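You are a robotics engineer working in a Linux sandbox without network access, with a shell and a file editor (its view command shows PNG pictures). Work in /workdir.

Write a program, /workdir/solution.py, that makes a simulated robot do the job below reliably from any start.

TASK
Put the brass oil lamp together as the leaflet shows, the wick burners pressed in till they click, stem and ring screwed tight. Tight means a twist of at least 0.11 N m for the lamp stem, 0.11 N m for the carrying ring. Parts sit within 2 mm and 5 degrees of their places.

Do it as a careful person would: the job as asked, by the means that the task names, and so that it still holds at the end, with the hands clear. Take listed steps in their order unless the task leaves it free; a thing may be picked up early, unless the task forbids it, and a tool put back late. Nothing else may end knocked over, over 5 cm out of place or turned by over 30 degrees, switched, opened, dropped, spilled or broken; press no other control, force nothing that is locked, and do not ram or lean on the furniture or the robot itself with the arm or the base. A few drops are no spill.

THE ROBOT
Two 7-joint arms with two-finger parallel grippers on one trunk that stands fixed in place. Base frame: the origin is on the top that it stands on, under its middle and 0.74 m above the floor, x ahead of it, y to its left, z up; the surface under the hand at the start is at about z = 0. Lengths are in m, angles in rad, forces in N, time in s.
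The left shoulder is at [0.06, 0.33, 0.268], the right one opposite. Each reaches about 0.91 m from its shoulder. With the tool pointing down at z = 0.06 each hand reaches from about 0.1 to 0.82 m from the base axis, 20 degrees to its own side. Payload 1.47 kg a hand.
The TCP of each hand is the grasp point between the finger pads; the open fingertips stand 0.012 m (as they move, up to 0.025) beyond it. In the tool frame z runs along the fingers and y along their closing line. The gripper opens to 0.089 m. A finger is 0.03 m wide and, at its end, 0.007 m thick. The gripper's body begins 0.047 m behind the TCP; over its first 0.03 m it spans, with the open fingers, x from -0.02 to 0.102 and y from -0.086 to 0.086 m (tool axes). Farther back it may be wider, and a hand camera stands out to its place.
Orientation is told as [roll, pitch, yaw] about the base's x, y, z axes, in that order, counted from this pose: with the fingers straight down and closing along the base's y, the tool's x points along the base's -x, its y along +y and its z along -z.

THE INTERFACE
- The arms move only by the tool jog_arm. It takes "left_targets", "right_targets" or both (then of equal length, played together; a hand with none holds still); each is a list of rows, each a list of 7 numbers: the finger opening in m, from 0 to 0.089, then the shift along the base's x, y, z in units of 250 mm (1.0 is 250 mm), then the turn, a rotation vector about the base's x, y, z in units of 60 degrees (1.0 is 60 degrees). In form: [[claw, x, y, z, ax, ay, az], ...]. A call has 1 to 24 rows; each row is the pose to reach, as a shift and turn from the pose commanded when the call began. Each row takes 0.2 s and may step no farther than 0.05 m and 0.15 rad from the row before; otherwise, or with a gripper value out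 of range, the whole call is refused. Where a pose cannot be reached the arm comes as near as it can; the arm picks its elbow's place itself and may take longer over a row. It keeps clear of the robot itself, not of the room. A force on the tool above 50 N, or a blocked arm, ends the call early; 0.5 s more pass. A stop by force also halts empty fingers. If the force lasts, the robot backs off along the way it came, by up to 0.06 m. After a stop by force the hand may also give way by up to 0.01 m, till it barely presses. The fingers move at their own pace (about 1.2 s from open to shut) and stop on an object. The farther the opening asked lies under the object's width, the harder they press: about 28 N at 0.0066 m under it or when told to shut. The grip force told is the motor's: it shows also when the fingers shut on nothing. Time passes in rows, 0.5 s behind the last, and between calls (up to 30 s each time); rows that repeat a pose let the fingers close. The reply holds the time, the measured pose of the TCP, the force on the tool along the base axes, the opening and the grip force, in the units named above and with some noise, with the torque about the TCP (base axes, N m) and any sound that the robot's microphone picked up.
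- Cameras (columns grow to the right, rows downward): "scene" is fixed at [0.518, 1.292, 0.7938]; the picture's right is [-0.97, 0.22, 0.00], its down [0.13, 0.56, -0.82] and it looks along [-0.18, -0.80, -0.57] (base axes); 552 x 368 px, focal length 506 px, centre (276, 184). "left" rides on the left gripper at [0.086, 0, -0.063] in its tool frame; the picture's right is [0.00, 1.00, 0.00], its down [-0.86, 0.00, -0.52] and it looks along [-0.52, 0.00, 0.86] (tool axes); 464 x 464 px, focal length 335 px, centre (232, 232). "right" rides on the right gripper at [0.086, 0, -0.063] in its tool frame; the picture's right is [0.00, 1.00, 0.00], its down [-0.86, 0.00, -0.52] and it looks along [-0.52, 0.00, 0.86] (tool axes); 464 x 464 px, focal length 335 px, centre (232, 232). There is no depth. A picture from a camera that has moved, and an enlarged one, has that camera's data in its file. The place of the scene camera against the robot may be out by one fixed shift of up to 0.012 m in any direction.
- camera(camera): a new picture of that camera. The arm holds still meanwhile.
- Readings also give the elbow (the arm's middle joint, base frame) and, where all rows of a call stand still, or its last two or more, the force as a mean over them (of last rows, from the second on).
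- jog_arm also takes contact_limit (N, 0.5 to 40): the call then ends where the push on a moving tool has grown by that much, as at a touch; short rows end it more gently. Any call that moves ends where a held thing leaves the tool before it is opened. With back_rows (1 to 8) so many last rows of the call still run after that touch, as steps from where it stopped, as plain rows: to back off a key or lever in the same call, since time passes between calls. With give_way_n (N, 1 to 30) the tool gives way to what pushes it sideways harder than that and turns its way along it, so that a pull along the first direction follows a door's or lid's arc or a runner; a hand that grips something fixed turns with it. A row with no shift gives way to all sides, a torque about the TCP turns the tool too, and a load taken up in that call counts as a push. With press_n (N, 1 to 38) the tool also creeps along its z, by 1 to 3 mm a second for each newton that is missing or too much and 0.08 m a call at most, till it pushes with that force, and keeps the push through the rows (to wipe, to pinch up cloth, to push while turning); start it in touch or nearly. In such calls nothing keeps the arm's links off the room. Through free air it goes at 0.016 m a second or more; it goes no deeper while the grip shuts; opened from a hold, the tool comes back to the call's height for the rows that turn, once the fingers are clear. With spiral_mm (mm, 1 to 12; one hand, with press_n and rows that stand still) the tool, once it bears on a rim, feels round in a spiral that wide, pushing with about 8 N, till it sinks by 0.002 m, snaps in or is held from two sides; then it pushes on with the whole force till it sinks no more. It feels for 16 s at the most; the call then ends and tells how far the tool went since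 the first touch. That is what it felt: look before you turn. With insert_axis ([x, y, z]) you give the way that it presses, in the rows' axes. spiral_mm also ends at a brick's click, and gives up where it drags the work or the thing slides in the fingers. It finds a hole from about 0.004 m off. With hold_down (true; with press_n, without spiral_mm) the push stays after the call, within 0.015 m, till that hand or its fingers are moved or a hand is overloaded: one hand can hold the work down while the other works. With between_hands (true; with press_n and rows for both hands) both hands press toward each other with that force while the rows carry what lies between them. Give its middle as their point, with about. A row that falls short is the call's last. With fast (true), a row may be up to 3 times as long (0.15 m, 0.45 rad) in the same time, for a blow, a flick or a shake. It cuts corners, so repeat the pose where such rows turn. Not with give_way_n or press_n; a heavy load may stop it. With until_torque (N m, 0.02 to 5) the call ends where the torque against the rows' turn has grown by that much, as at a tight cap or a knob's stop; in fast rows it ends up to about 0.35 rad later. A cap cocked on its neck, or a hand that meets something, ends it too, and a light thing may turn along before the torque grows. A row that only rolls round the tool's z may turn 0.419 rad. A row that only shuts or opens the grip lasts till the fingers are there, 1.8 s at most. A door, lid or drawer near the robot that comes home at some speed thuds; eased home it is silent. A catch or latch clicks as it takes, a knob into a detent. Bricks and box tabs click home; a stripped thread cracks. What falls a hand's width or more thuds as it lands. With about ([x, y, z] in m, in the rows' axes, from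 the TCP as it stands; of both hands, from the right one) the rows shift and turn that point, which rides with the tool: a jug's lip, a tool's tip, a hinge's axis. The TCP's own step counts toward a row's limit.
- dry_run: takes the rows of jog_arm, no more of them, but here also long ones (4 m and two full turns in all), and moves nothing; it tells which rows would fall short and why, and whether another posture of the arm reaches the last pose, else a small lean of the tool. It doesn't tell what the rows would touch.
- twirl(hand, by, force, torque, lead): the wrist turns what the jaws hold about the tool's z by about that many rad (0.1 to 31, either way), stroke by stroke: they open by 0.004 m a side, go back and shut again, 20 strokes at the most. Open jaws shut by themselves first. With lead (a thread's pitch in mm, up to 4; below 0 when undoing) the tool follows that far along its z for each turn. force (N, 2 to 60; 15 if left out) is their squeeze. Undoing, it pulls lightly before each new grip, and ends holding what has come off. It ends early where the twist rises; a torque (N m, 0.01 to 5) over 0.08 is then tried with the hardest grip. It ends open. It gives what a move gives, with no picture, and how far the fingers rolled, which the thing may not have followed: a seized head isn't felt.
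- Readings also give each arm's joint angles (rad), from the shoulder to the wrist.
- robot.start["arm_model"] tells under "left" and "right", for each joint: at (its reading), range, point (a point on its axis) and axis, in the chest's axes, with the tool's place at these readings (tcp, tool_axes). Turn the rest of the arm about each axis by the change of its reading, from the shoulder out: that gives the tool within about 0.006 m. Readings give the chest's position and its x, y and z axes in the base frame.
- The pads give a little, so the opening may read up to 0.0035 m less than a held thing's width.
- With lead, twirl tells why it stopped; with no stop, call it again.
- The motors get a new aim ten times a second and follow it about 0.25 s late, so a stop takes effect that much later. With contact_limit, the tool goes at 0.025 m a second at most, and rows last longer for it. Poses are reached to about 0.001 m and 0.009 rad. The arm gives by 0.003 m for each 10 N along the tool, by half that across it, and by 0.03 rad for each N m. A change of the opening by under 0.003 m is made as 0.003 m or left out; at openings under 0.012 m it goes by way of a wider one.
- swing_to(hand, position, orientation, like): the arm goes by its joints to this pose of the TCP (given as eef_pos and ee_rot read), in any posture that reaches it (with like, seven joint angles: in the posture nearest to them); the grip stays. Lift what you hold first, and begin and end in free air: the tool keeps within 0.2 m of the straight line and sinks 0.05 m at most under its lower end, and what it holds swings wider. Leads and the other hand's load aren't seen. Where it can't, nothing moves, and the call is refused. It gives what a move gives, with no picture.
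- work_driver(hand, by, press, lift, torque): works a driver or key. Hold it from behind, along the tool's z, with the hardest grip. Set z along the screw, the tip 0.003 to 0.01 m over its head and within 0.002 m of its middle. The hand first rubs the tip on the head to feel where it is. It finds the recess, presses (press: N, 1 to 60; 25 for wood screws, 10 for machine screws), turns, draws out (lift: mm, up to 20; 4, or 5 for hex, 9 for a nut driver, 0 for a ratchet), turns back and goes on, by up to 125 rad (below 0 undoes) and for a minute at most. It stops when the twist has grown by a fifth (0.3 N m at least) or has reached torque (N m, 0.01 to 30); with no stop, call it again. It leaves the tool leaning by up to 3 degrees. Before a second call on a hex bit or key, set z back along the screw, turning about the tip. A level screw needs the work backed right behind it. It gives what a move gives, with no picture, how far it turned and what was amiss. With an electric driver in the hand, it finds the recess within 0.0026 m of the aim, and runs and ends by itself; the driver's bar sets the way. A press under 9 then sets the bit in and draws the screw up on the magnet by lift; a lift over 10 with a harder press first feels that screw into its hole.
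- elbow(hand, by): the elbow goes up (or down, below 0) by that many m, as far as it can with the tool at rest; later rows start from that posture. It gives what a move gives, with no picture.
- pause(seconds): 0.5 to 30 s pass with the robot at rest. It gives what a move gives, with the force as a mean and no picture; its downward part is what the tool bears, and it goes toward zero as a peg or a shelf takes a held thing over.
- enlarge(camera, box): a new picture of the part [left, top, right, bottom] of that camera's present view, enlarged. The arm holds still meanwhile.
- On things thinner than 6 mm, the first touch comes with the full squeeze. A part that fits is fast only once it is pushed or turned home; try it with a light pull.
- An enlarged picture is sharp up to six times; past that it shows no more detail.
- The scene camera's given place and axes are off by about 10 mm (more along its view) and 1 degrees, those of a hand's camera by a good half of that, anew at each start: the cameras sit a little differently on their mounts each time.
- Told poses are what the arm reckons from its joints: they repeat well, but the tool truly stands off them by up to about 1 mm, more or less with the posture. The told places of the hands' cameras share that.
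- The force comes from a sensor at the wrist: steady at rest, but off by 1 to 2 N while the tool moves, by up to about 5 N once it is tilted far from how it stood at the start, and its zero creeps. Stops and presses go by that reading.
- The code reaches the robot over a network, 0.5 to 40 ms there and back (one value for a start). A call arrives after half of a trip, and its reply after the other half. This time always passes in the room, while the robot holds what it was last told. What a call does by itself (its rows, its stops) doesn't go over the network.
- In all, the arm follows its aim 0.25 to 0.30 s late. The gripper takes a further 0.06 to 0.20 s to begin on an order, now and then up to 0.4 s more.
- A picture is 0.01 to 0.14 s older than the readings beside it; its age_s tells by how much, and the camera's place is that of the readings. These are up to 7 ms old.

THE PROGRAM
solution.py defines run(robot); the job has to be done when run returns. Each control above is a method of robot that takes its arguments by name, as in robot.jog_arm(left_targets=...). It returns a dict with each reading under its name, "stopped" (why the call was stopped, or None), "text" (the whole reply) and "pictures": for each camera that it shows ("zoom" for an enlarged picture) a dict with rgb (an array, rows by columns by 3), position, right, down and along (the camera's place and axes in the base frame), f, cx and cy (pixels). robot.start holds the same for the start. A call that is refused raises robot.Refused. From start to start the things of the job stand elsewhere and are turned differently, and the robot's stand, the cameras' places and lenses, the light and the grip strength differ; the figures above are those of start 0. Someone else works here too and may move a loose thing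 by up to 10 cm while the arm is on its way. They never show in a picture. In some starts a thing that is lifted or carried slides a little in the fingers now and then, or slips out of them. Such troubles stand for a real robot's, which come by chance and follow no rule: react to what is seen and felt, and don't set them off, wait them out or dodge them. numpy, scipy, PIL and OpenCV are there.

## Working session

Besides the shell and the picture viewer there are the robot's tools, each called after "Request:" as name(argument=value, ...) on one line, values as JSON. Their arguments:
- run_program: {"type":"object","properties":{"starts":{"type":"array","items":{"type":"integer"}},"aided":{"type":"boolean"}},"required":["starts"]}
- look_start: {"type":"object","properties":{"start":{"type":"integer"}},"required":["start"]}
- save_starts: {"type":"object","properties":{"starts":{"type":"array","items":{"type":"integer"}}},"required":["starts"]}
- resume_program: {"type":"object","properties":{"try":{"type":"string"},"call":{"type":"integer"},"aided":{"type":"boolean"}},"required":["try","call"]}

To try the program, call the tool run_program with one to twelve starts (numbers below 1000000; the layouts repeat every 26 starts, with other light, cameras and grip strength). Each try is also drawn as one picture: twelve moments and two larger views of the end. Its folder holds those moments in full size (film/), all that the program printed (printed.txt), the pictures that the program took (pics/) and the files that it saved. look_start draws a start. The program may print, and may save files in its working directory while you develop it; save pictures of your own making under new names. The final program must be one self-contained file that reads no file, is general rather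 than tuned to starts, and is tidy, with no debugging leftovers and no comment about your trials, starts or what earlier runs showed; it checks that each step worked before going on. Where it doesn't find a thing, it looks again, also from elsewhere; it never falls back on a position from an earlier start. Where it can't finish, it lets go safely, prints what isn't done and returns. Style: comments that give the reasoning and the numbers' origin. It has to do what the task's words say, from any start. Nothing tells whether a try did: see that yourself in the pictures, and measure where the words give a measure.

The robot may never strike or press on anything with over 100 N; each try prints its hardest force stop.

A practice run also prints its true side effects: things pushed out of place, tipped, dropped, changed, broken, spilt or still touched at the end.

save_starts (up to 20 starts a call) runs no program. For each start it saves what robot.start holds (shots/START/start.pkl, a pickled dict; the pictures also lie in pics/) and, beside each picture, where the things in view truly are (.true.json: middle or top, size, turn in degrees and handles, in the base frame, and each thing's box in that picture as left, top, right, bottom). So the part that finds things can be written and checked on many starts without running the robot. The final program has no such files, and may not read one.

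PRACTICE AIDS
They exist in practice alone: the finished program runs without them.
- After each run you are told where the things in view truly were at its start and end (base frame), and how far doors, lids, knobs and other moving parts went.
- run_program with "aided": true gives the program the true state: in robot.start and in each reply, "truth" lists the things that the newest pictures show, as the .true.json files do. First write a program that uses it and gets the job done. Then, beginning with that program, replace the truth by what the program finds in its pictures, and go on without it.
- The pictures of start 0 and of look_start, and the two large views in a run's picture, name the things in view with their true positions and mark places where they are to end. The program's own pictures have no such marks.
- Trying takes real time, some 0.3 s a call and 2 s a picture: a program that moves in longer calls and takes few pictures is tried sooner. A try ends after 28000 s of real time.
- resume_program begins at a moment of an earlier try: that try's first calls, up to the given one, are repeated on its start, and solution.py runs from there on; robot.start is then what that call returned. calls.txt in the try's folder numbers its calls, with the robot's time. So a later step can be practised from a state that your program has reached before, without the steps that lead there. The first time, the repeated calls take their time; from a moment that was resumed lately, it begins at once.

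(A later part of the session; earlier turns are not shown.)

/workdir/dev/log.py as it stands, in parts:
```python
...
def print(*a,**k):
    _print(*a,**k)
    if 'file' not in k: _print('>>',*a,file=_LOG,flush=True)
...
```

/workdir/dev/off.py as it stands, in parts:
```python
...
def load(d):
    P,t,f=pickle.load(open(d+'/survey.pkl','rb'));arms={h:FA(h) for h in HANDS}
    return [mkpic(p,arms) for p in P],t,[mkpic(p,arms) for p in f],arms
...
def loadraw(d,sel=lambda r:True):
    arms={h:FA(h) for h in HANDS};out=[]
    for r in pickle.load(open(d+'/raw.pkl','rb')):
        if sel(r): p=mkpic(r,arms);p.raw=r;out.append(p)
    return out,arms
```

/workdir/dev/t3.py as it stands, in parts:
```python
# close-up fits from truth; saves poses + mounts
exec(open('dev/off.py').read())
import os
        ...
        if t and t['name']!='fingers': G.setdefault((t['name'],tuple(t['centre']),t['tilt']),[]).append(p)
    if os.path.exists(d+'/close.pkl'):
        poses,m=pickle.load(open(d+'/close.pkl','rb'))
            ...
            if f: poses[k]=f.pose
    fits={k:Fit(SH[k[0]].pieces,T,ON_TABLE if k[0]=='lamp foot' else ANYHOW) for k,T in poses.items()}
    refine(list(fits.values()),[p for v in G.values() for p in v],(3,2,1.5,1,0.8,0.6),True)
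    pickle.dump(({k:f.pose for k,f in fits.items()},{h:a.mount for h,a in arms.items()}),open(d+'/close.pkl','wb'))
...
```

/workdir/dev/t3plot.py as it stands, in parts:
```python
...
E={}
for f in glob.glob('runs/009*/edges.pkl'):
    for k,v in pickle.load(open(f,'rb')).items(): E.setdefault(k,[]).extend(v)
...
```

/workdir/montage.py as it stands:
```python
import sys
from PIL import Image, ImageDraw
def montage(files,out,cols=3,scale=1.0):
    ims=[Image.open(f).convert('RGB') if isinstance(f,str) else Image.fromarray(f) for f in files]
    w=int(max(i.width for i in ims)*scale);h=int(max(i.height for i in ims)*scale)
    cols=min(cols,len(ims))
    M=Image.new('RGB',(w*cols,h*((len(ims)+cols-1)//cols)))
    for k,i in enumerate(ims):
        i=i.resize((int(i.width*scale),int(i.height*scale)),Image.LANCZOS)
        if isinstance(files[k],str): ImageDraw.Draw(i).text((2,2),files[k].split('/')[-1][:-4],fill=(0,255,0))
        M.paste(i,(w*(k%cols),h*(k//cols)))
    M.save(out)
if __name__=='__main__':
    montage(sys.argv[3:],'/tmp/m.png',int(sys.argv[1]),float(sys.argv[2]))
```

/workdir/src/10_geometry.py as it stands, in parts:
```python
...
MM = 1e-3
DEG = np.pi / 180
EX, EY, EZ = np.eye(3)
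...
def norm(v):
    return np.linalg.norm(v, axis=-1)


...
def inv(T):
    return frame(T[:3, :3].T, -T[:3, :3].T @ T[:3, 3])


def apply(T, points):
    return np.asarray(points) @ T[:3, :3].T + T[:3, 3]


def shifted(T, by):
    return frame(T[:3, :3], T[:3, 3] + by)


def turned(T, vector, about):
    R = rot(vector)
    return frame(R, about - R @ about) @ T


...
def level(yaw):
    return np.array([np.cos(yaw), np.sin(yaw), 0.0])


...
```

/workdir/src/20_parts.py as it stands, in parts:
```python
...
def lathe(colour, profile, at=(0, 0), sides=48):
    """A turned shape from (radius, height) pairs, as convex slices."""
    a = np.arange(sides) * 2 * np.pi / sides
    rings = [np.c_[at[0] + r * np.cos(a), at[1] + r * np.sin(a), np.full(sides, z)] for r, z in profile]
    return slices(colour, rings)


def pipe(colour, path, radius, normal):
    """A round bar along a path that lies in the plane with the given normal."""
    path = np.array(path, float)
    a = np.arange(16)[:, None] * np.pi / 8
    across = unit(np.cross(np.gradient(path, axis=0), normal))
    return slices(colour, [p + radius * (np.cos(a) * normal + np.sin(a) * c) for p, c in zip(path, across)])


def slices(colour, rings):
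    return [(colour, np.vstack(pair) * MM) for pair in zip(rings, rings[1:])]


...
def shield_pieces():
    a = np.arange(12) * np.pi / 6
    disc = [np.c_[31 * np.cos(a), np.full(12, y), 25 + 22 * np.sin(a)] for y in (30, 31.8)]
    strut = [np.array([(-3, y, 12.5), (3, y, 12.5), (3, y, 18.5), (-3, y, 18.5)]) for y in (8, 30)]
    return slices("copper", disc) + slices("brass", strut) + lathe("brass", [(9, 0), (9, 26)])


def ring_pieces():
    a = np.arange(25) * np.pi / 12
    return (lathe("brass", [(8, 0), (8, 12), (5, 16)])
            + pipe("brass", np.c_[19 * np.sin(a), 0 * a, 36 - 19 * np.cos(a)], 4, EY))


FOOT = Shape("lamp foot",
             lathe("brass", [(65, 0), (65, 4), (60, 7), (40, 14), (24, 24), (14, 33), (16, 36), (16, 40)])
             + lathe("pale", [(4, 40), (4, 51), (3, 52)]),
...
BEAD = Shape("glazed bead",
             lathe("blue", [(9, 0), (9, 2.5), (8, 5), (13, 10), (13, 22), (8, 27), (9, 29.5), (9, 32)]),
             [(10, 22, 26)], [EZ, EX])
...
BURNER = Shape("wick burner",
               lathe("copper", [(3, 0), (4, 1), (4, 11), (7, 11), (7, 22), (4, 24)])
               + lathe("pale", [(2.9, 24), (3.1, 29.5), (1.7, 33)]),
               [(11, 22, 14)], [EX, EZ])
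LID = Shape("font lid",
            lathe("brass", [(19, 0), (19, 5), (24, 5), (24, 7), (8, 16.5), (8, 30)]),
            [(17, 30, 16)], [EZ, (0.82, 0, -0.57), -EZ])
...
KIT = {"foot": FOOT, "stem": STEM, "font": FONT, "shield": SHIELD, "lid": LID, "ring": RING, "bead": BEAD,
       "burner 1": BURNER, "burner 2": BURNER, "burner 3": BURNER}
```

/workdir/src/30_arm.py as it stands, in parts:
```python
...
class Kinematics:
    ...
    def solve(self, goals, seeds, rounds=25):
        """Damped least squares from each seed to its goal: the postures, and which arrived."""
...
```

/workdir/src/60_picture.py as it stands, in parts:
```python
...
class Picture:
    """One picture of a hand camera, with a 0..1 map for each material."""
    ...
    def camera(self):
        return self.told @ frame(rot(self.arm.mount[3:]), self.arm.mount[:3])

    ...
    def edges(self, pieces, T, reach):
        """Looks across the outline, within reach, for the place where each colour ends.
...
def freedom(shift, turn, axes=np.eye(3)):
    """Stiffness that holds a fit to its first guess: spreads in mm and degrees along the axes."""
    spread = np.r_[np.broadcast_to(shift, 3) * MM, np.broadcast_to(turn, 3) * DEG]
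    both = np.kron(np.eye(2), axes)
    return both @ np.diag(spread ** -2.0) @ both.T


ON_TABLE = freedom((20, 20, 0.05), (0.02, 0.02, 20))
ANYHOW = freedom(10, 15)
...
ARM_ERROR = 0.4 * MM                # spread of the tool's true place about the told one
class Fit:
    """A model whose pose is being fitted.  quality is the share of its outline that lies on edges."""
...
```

View /tmp/m.png

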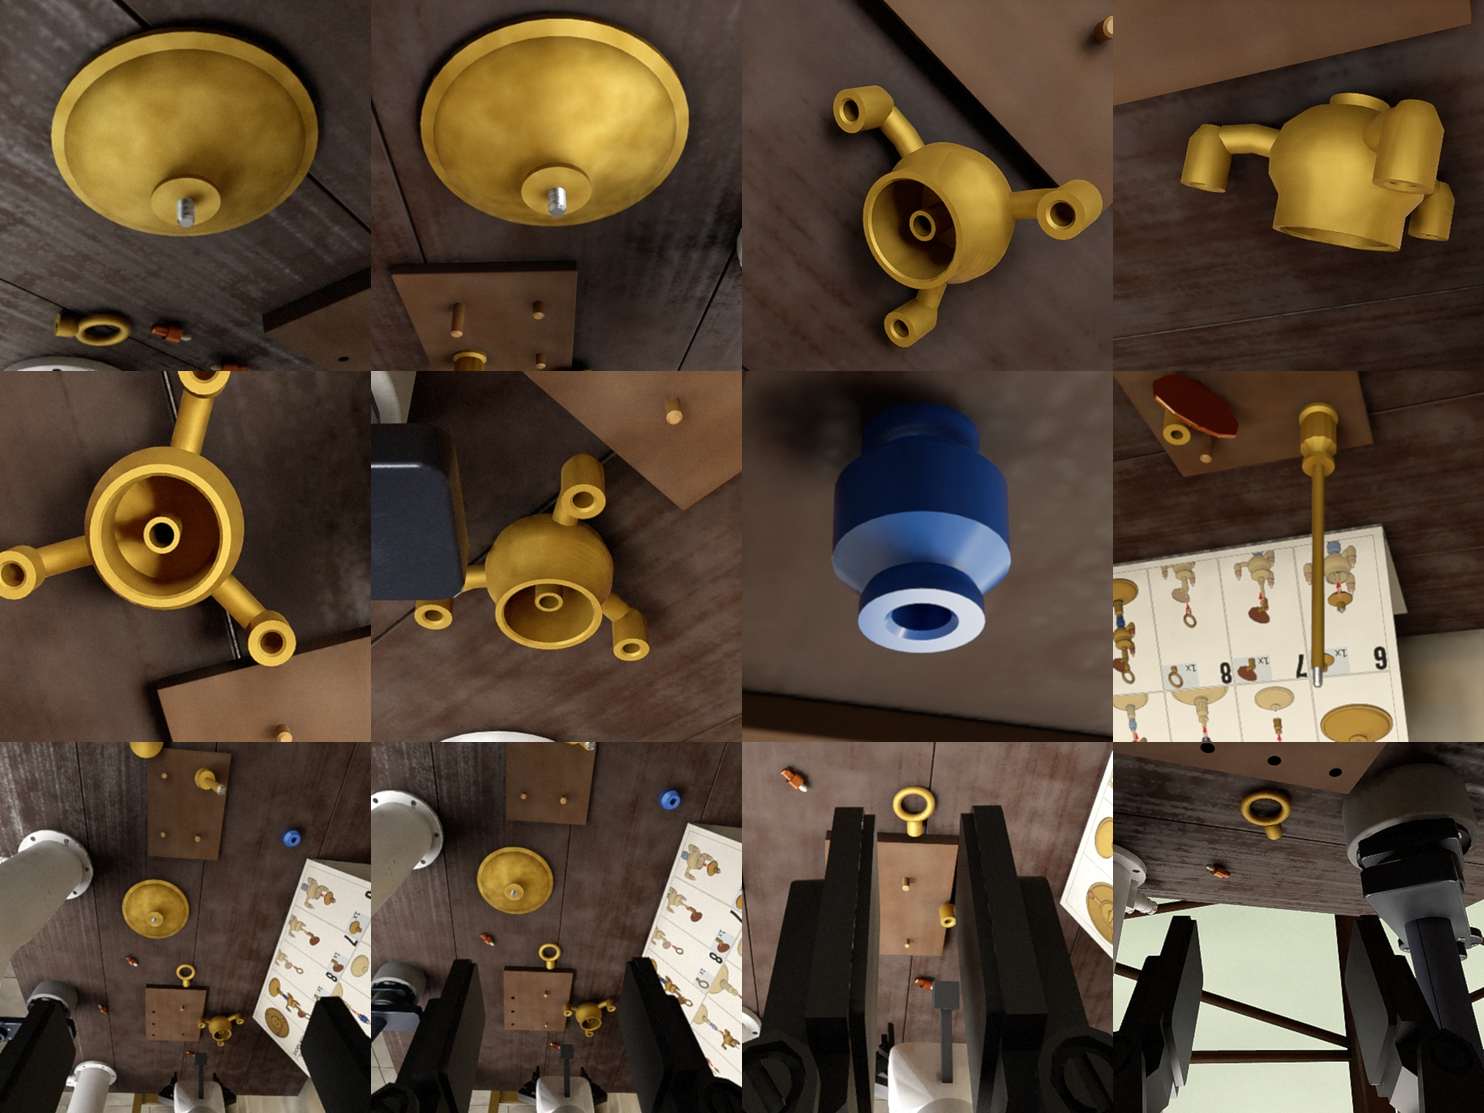

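```bash
cd /workdir && python3 - <<'EOF'
s=open('src/20_parts.py').read()
s=s.replace('[(65, 0), (65, 4), (60, 7), (40, 14)','[(65, 2), (65, 6), (58, 11), (40, 16)')
s=s.replace('np.c_[19 * np.sin(a), 0 * a, 36 - 19 * np.cos(a)], 4, EY','np.c_[18.2 * np.sin(a), 0 * a, 36 - 18.2 * np.cos(a)], 4.6, EY').replace('[(8, 0), (8, 12), (5, 16)]','[(8, 0), (8, 13), (5, 16)]')
s=s.replace('''    a = np.arange(12) * np.pi / 6
    disc = [np.c_[31 * np.cos(a), np.full(12, y), 25 + 22 * np.sin(a)] for y in (30, 31.8)]
''','''    half = np.array([(0, 4), (19, 8), (31, 22), (29, 37), (16, 45), (0, 47)])
    x, z = np.vstack([half, half[-2:0:-1] * [-1, 1]]).T
    disc = [np.c_[x, np.full(10, y), z] for y in (29, 32)]
''')
open('src/20_parts.py','w').write(s)
s=open('dev/t3.py').read()
s=s.replace("""    fits={k:Fit(SH[k[0]].pieces,T,ON_TABLE if k[0]=='lamp foot' else ANYHOW) for k,T in poses.items()}
""","""    fits={}
    for k,T in poses.items():
        sh=SH[k[0]];st=ANYHOW
        if sh in(BURNER,) or (sh in(LID,BEAD) and k[2]==0 and 0):
            T=shifted(T,EZ*(k[1][2]-apply(T,sh.middle)[2]));st=freedom((10,10,0.1),10)
        fits[k]=Fit(sh.pieces,T,st)
""").replace("(3,2,1.5,1,0.8,0.6),True","(4,3,2,1.5,1,0.8,0.6),True")
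open('dev/t3.py','w').write(s)
EOF
cat > dev/t4.py <<'EOF'
# shape parameter fit:  fitshape(name, "expr with P(x)")
exec(open('dev/off.py').read())
import re
SH={s.name:s for s in KIT.values()}
_proj=Picture.project;Picture.project=lambda s,p:_proj(s,np.asarray(p)[...,:3])
_pp=Picture.project_pieces;AUG=[None]
def pp(s,pieces,T):
    u,w=_pp(s,pieces,T)
    return (u,w) if AUG[0] is None else (u,[np.c_[a,b] for a,b in zip(w,AUG[0])])
Picture.project_pieces=pp
def instances(name):
    out=[]
    for d in sorted(glob.glob('runs/009*')):
        P,arms=loadraw(d,lambda r:r.get('of',{}).get('name')==name);poses,m=pickle.load(open(d+'/close.pkl','rb'))
        for h in m: arms[h].mount=m[h]
        for k,T in poses.items():
            if k[0]==name: out.append([T,[p for p in P if tuple(p.raw['of']['centre'])==k[1]]])
    return out
def fitshape(name,expr,inst=None,reaches=(2.5,2,1.5,1,0.8,0.6,0.6,0.5)):
    x0=np.array([float(v) for v in re.findall(r'P\(([-\d.]+)\)',expr)]);x=x0.copy();K=len(x)
    def text(x,fmt='%.6f'): it=iter(x);return re.sub(r'P\([-\d.]+\)',lambda m:fmt%next(it),expr)
    build=lambda x:eval(text(x))
    inst=inst or instances(name)
    sl={}
    for reach in np.array(reaches)*MM:
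        pieces=build(x);D=[[(b[1]-a[1])/0.01 for a,b in zip(pieces,build(x+0.01*e))] for e in np.eye(K)]
        H=np.eye(K)/1.0**2;g=-(x-x0)/1.0**2;res=[]
        for I in inst:
            T,pics=I;n=K+6+3*len(pics);h=np.zeros((n,n));b=np.zeros(n)
            AUG[0]=[np.hstack([D[k][i]@T[:3,:3].T for k in range(K)]) for i in range(len(pieces))]
            h[K:K+6,K:K+6]+=freedom(3,3)
            for j,p in enumerate(pics):
                s=sl.setdefault(p,np.zeros(3));at=np.r_[0:K+6,K+6+3*j:K+9+3*j]
                h[at[-3:],at[-3:]]+=1/ARM_ERROR**2;b[at[-3:]]-=s/ARM_ERROR**2
                pts,out,off,pl=p.edges(pieces,shifted(T,s),reach)
                if len(pts)<12: continue
                pix=norm(T[:3,3]-p.camera[:3,3])/p.f
                J=np.c_[np.einsum('nkc,nc->nk',pts[:,3:].reshape(-1,K,3),out),out,np.cross(pts[:,:3]-T[:3,3],out),out]
                w=pl/(1+(off/max(reach/2.5,.7*pix))**2)**2*min(1,100/len(pts))/max(.12*MM,.3*pix)**2
                h[np.ix_(at,at)]+=J.T@(J*w[:,None]);b[at]+=J.T@(w*off);res.append(off[pl>.5])
            AUG[0]=None
            Hi=np.linalg.inv(h[K:,K:]);H+=h[:K,:K]-h[:K,K:]@Hi@h[K:,:K];g+=b[:K]-h[:K,K:]@Hi@b[K:];I.append((Hi,h,b))
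        dx=np.linalg.solve(H,g);x+=dx
        for I in inst:
            Hi,h,b=I.pop();d=Hi@(b[K:]-h[K:,:K]@dx);I[0]=shifted(turned(I[0],d[3:6],I[0][:3,3]),d[:3])
            for j,p in enumerate(I[1]): sl[p]+=d[6+3*j:9+3*j]
    r=np.abs(np.concatenate(res))*1e3;sd=np.sqrt(np.diag(np.linalg.inv(H)))
    print(name,'med %.2f p90 %.2f'%(np.median(r),np.percentile(r,90)),text([f'{a:.1f}'+('?' if s>.3 else '') for a,s in zip(x,sd)],'%s'))
    C=np.vstack([p for _,p in build(x)]);print('  size',np.ptp(C,axis=0)*1e3,'lowest',np.array([apply(I[0],C)[:,2].min() for I in inst])*1e3)
def plate(half,y0,y1):
    half=np.array(half);x,z=np.vstack([half,half[-2:0:-1]*[-1,1]]).T
    return slices('copper',[np.c_[x,np.full(10,y),z] for y in (y0,y1)])
def strut(w,a,b): return slices('brass',[np.array([(-w,y,a),(w,y,a),(w,y,b),(-w,y,b)]) for y in (8,29)])
def loop(R,c,r): a=np.arange(25)*np.pi/12;return pipe('brass',np.c_[R*np.sin(a),0*a,c-R*np.cos(a)],r,EY)
def spouts(R,prof,path,r):
    o=[]
    for a in (270,30,150):
        u=level(a*DEG);o+=lathe('brass',prof,R*u[:2],24)+pipe('brass',[x*u+z*EZ for x,z in path],r,np.cross(EZ,u))
    return o
def cyl(r,a,b): return [(r,a),(r,b)]
EOF
cat > /tmp/f1.py <<'EOF'
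exec(open('dev/t4.py').read())
fitshape('wick burner','lathe("copper",[(P(3),0)]+cyl(P(4),P(1),11)+cyl(P(7),P(11),P(22))+[(P(4),P(24))])+lathe("pale",[(P(2.9),24),(P(3.1),P(29.5)),(P(1.7),P(33))])')
fitshape('lamp foot','lathe("brass",cyl(P(65),2,P(6))+[(P(58),P(11)),(40,16),(24,24),(14,33)]+cyl(P(16),36,P(40)))+lathe("pale",cyl(P(4),40,51)+[(3,P(52))])')
fitshape('carrying ring','lathe("brass",cyl(P(8),0,P(13))+[(P(5),16)])+loop(P(18.2),P(36),P(4.6))')
fitshape('glazed bead','lathe("blue",cyl(P(9),0,P(2.5))+[(P(8),P(5))]+cyl(P(13),P(10),P(22))+[(P(8),P(27))]+cyl(P(9),P(29.5),P(32)))')
EOF
cat > /tmp/f2.py <<'EOF'
exec(open('dev/t4.py').read())
fitshape('light shield','plate([(0,P(4)),(P(19),P(8)),(P(31),P(22)),(P(29),P(37)),(P(16),P(45)),(0,P(47))],P(29),P(32))+strut(P(3),P(12.5),P(18.5))+lathe("brass",cyl(P(9),0,P(26)))')
fitshape('oil font','lathe("brass",cyl(P(9.5),0,4)+[(P(19),8),(P(26.5),15),(P(29),24),(P(27.5),P(33))]+cyl(P(23),P(43),P(50)))+spouts(P(55),[(P(6),P(19))]+cyl(P(8.5),P(23),P(39)),[(24,P(18)),(38,P(16.5)),(48,P(18)),(55,P(22))],P(5.4))')
fitshape('font lid','lathe("brass",cyl(19,0,5)+cyl(P(24),5,P(7))+cyl(P(8),16.5,P(30)))')
fitshape('lamp stem','lathe("brass",cyl(P(13.7),0,P(2.5))+[(P(11.3),5)]+cyl(P(12.6),P(8),P(30))+[(P(7.7),39)]+cyl(P(11),P(42),P(46))+cyl(P(4),46,P(197)))+lathe("pale",cyl(P(3),197,205)+[(2.2,P(206))])')
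EOF
export OMP_NUM_THREADS=1 OPENBLAS_NUM_THREADS=1; (python3 dev/t3.py runs/009_start{0,3,9} > /tmp/o1 2>&1 &  python3 dev/t3.py runs/009_start{19,22,24} > /tmp/o2 2>&1; wait); head -2 /tmp/o1; head -2 /tmp/o2;  (python3 /tmp/f1.py > /tmp/o1 2>&1 & python3 /tmp/f2.py > /tmp/o2 2>&1; wait); cat /tmp/o1 /tmp/o2
```

```text
runs/009_start0 1 [array([ -6.58,   1.99, -15.16,   0.46,   0.61,  -0.3 ]), array([ 3.81,  1.23,  2.02,  0.06, -0.24,  0.2 ])]
foot q0.95 [0.4 0.4 2.3] t0/0; bead q0.87 [ 0.   0.2 -0.2] t1/0; font q0.81 [ 8.4 19.6 12.1] t33/34; lid q0.99 [0.6 0.3 2. ] t0/0; shield q0.77 [ 0.2  0.5 -0. ] t90/90; stem q0.84 [ 0.2 -0.1  1.2] t0/0; burner q0.90 [ 0.9 -0.2 -0.2] t90/90; burner q0.75 [-0.8  0.3  0.2] t90/90; burner q0.90 [0.1 0.2 0. ] t90/90; ring q0.59 [ 1.3  1.8 -0.2] t96/95; 
runs/009_start19 2 [array([-8.89,  3.17,  0.19,  0.38, -0.33,  0.42]), array([ 8.67, -2.51,  4.04,  0.49, -0.03,  0.82])]
foot q0.98 [-0.3  0.7  2.1] t0/0; bead q0.87 [ 0.4 -0.3 -0.6] t1/0; font q0.84 [24.1 -2.6 -1.5] t6/6; lid q0.89 [0.2 0.3 1.5] t1/0; shield q0.70 [-0.2  0.8  0.4] t90/90; stem q0.88 [ 0.3 -0.  -0.2] t0/0; burner q0.93 [ 0.4  0.3 -0. ] t90/90; burner q0.78 [0.1 0.3 0. ] t90/90; burner q0.89 [ 0.3  0.7 -0. ] t90/90; 
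wick burner med 0.03 p90 0.19 lathe("copper",[(2.9,0)]+cyl(4.0,1.0,11)+cyl(7.0,11.0,22.1)+[(3.7,24.0)])+lathe("pale",[(2.8,24),(3.0,30.1),(1.6,33.2)])
  size [13.95 13.95 33.16] lowest [ 0.45 -0.18  0.02 -0.14 -0.09 -0.37  0.05 -0.97 -0.43 -0.74 -0.47 -0.57  0.07  0.1   0.28 -0.24 -0.13 -0.45]
lamp foot med 0.03 p90 0.09 lathe("brass",cyl(65.3,2,2.0)+[(57.8,8.1),(40,16),(24,24),(14,33)]+cyl(15.1,36,39.5?))+lathe("pale",cyl(3.2?,40,51)+[(3,51.1?)])
  size [130.64 130.64  49.06] lowest [6.52 6.34 6.24 6.2  7.21 6.25]
carrying ring med 0.06 p90 0.21 lathe("brass",cyl(8.0,0,12.1)+[(5.1,16)])+loop(18.1,35.6,4.0)
  size [44.14 16.1  57.7 ] lowest [-0.15 -0.45 -0.83  0.36 -0.35]
glazed bead med 0.06 p90 0.30 lathe("blue",cyl(9.0,0,2.1?)+[(8.7?,4.8?)]+cyl(13.0,9.8,22.1)+[(8.2,26.5?)]+cyl(8.9,29.9,32.1))
  size [25.97 25.97 32.13] lowest [ 0.03 -0.12 -0.47 -0.2  -0.18 -0.31]
light shield med 0.05 p90 0.21 plate([(0,2.3),(19.9,10.3),(30.7,25.0),(28.8,38.0),(16.0,44.9),(0,47.0)],28.7,31.4)+strut(2.9,12.5,17.6)+lathe("brass",cyl(9.0,0,26.1))
  size [61.42 40.46 47.01] lowest [-0.02 -0.06  0.55 -0.13 10.28 -0.55]
oil font med 0.04 p90 0.19 lathe("brass",cyl(9.3,0,4)+[(19.4,8),(26.2,15),(29.1,24),(28.2,31.6)]+cyl(23.1,40.7,51.0))+spouts(55.1,[(5.0,15.8)]+cyl(8.6,21.9,39.0),[(24,19.9),(38,17.9),(48,19.6),(55,20.7)],5.6)
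  size [112.55  99.77  50.97] lowest [ 0.31 -0.85 -0.85 -0.95  0.78 -0.92]
font lid med 0.04 p90 0.16 lathe("brass",cyl(19,0,5)+cyl(24.1,5,6.5)+cyl(8.0,16.5,28.9))
  size [48.19 48.19 28.93] lowest [1.79 0.68 1.47 0.58 1.4  0.68]
lamp stem med 0.11 p90 0.41 lathe("brass",cyl(14.2,0,0.6)+[(11.3?,5)]+cyl(12.7,8.8?,27.9)+[(7.4?,39)]+cyl(11.2,43.9,44.0)+cyl(4.0,46,196.7?))+lathe("pale",cyl(2.1,197,205)+[(2.2,204.6?)])
  size [ 28.41  28.41 205.  ] lowest [11.69 10.77 10.79 10.72 12.6  10.91]
```

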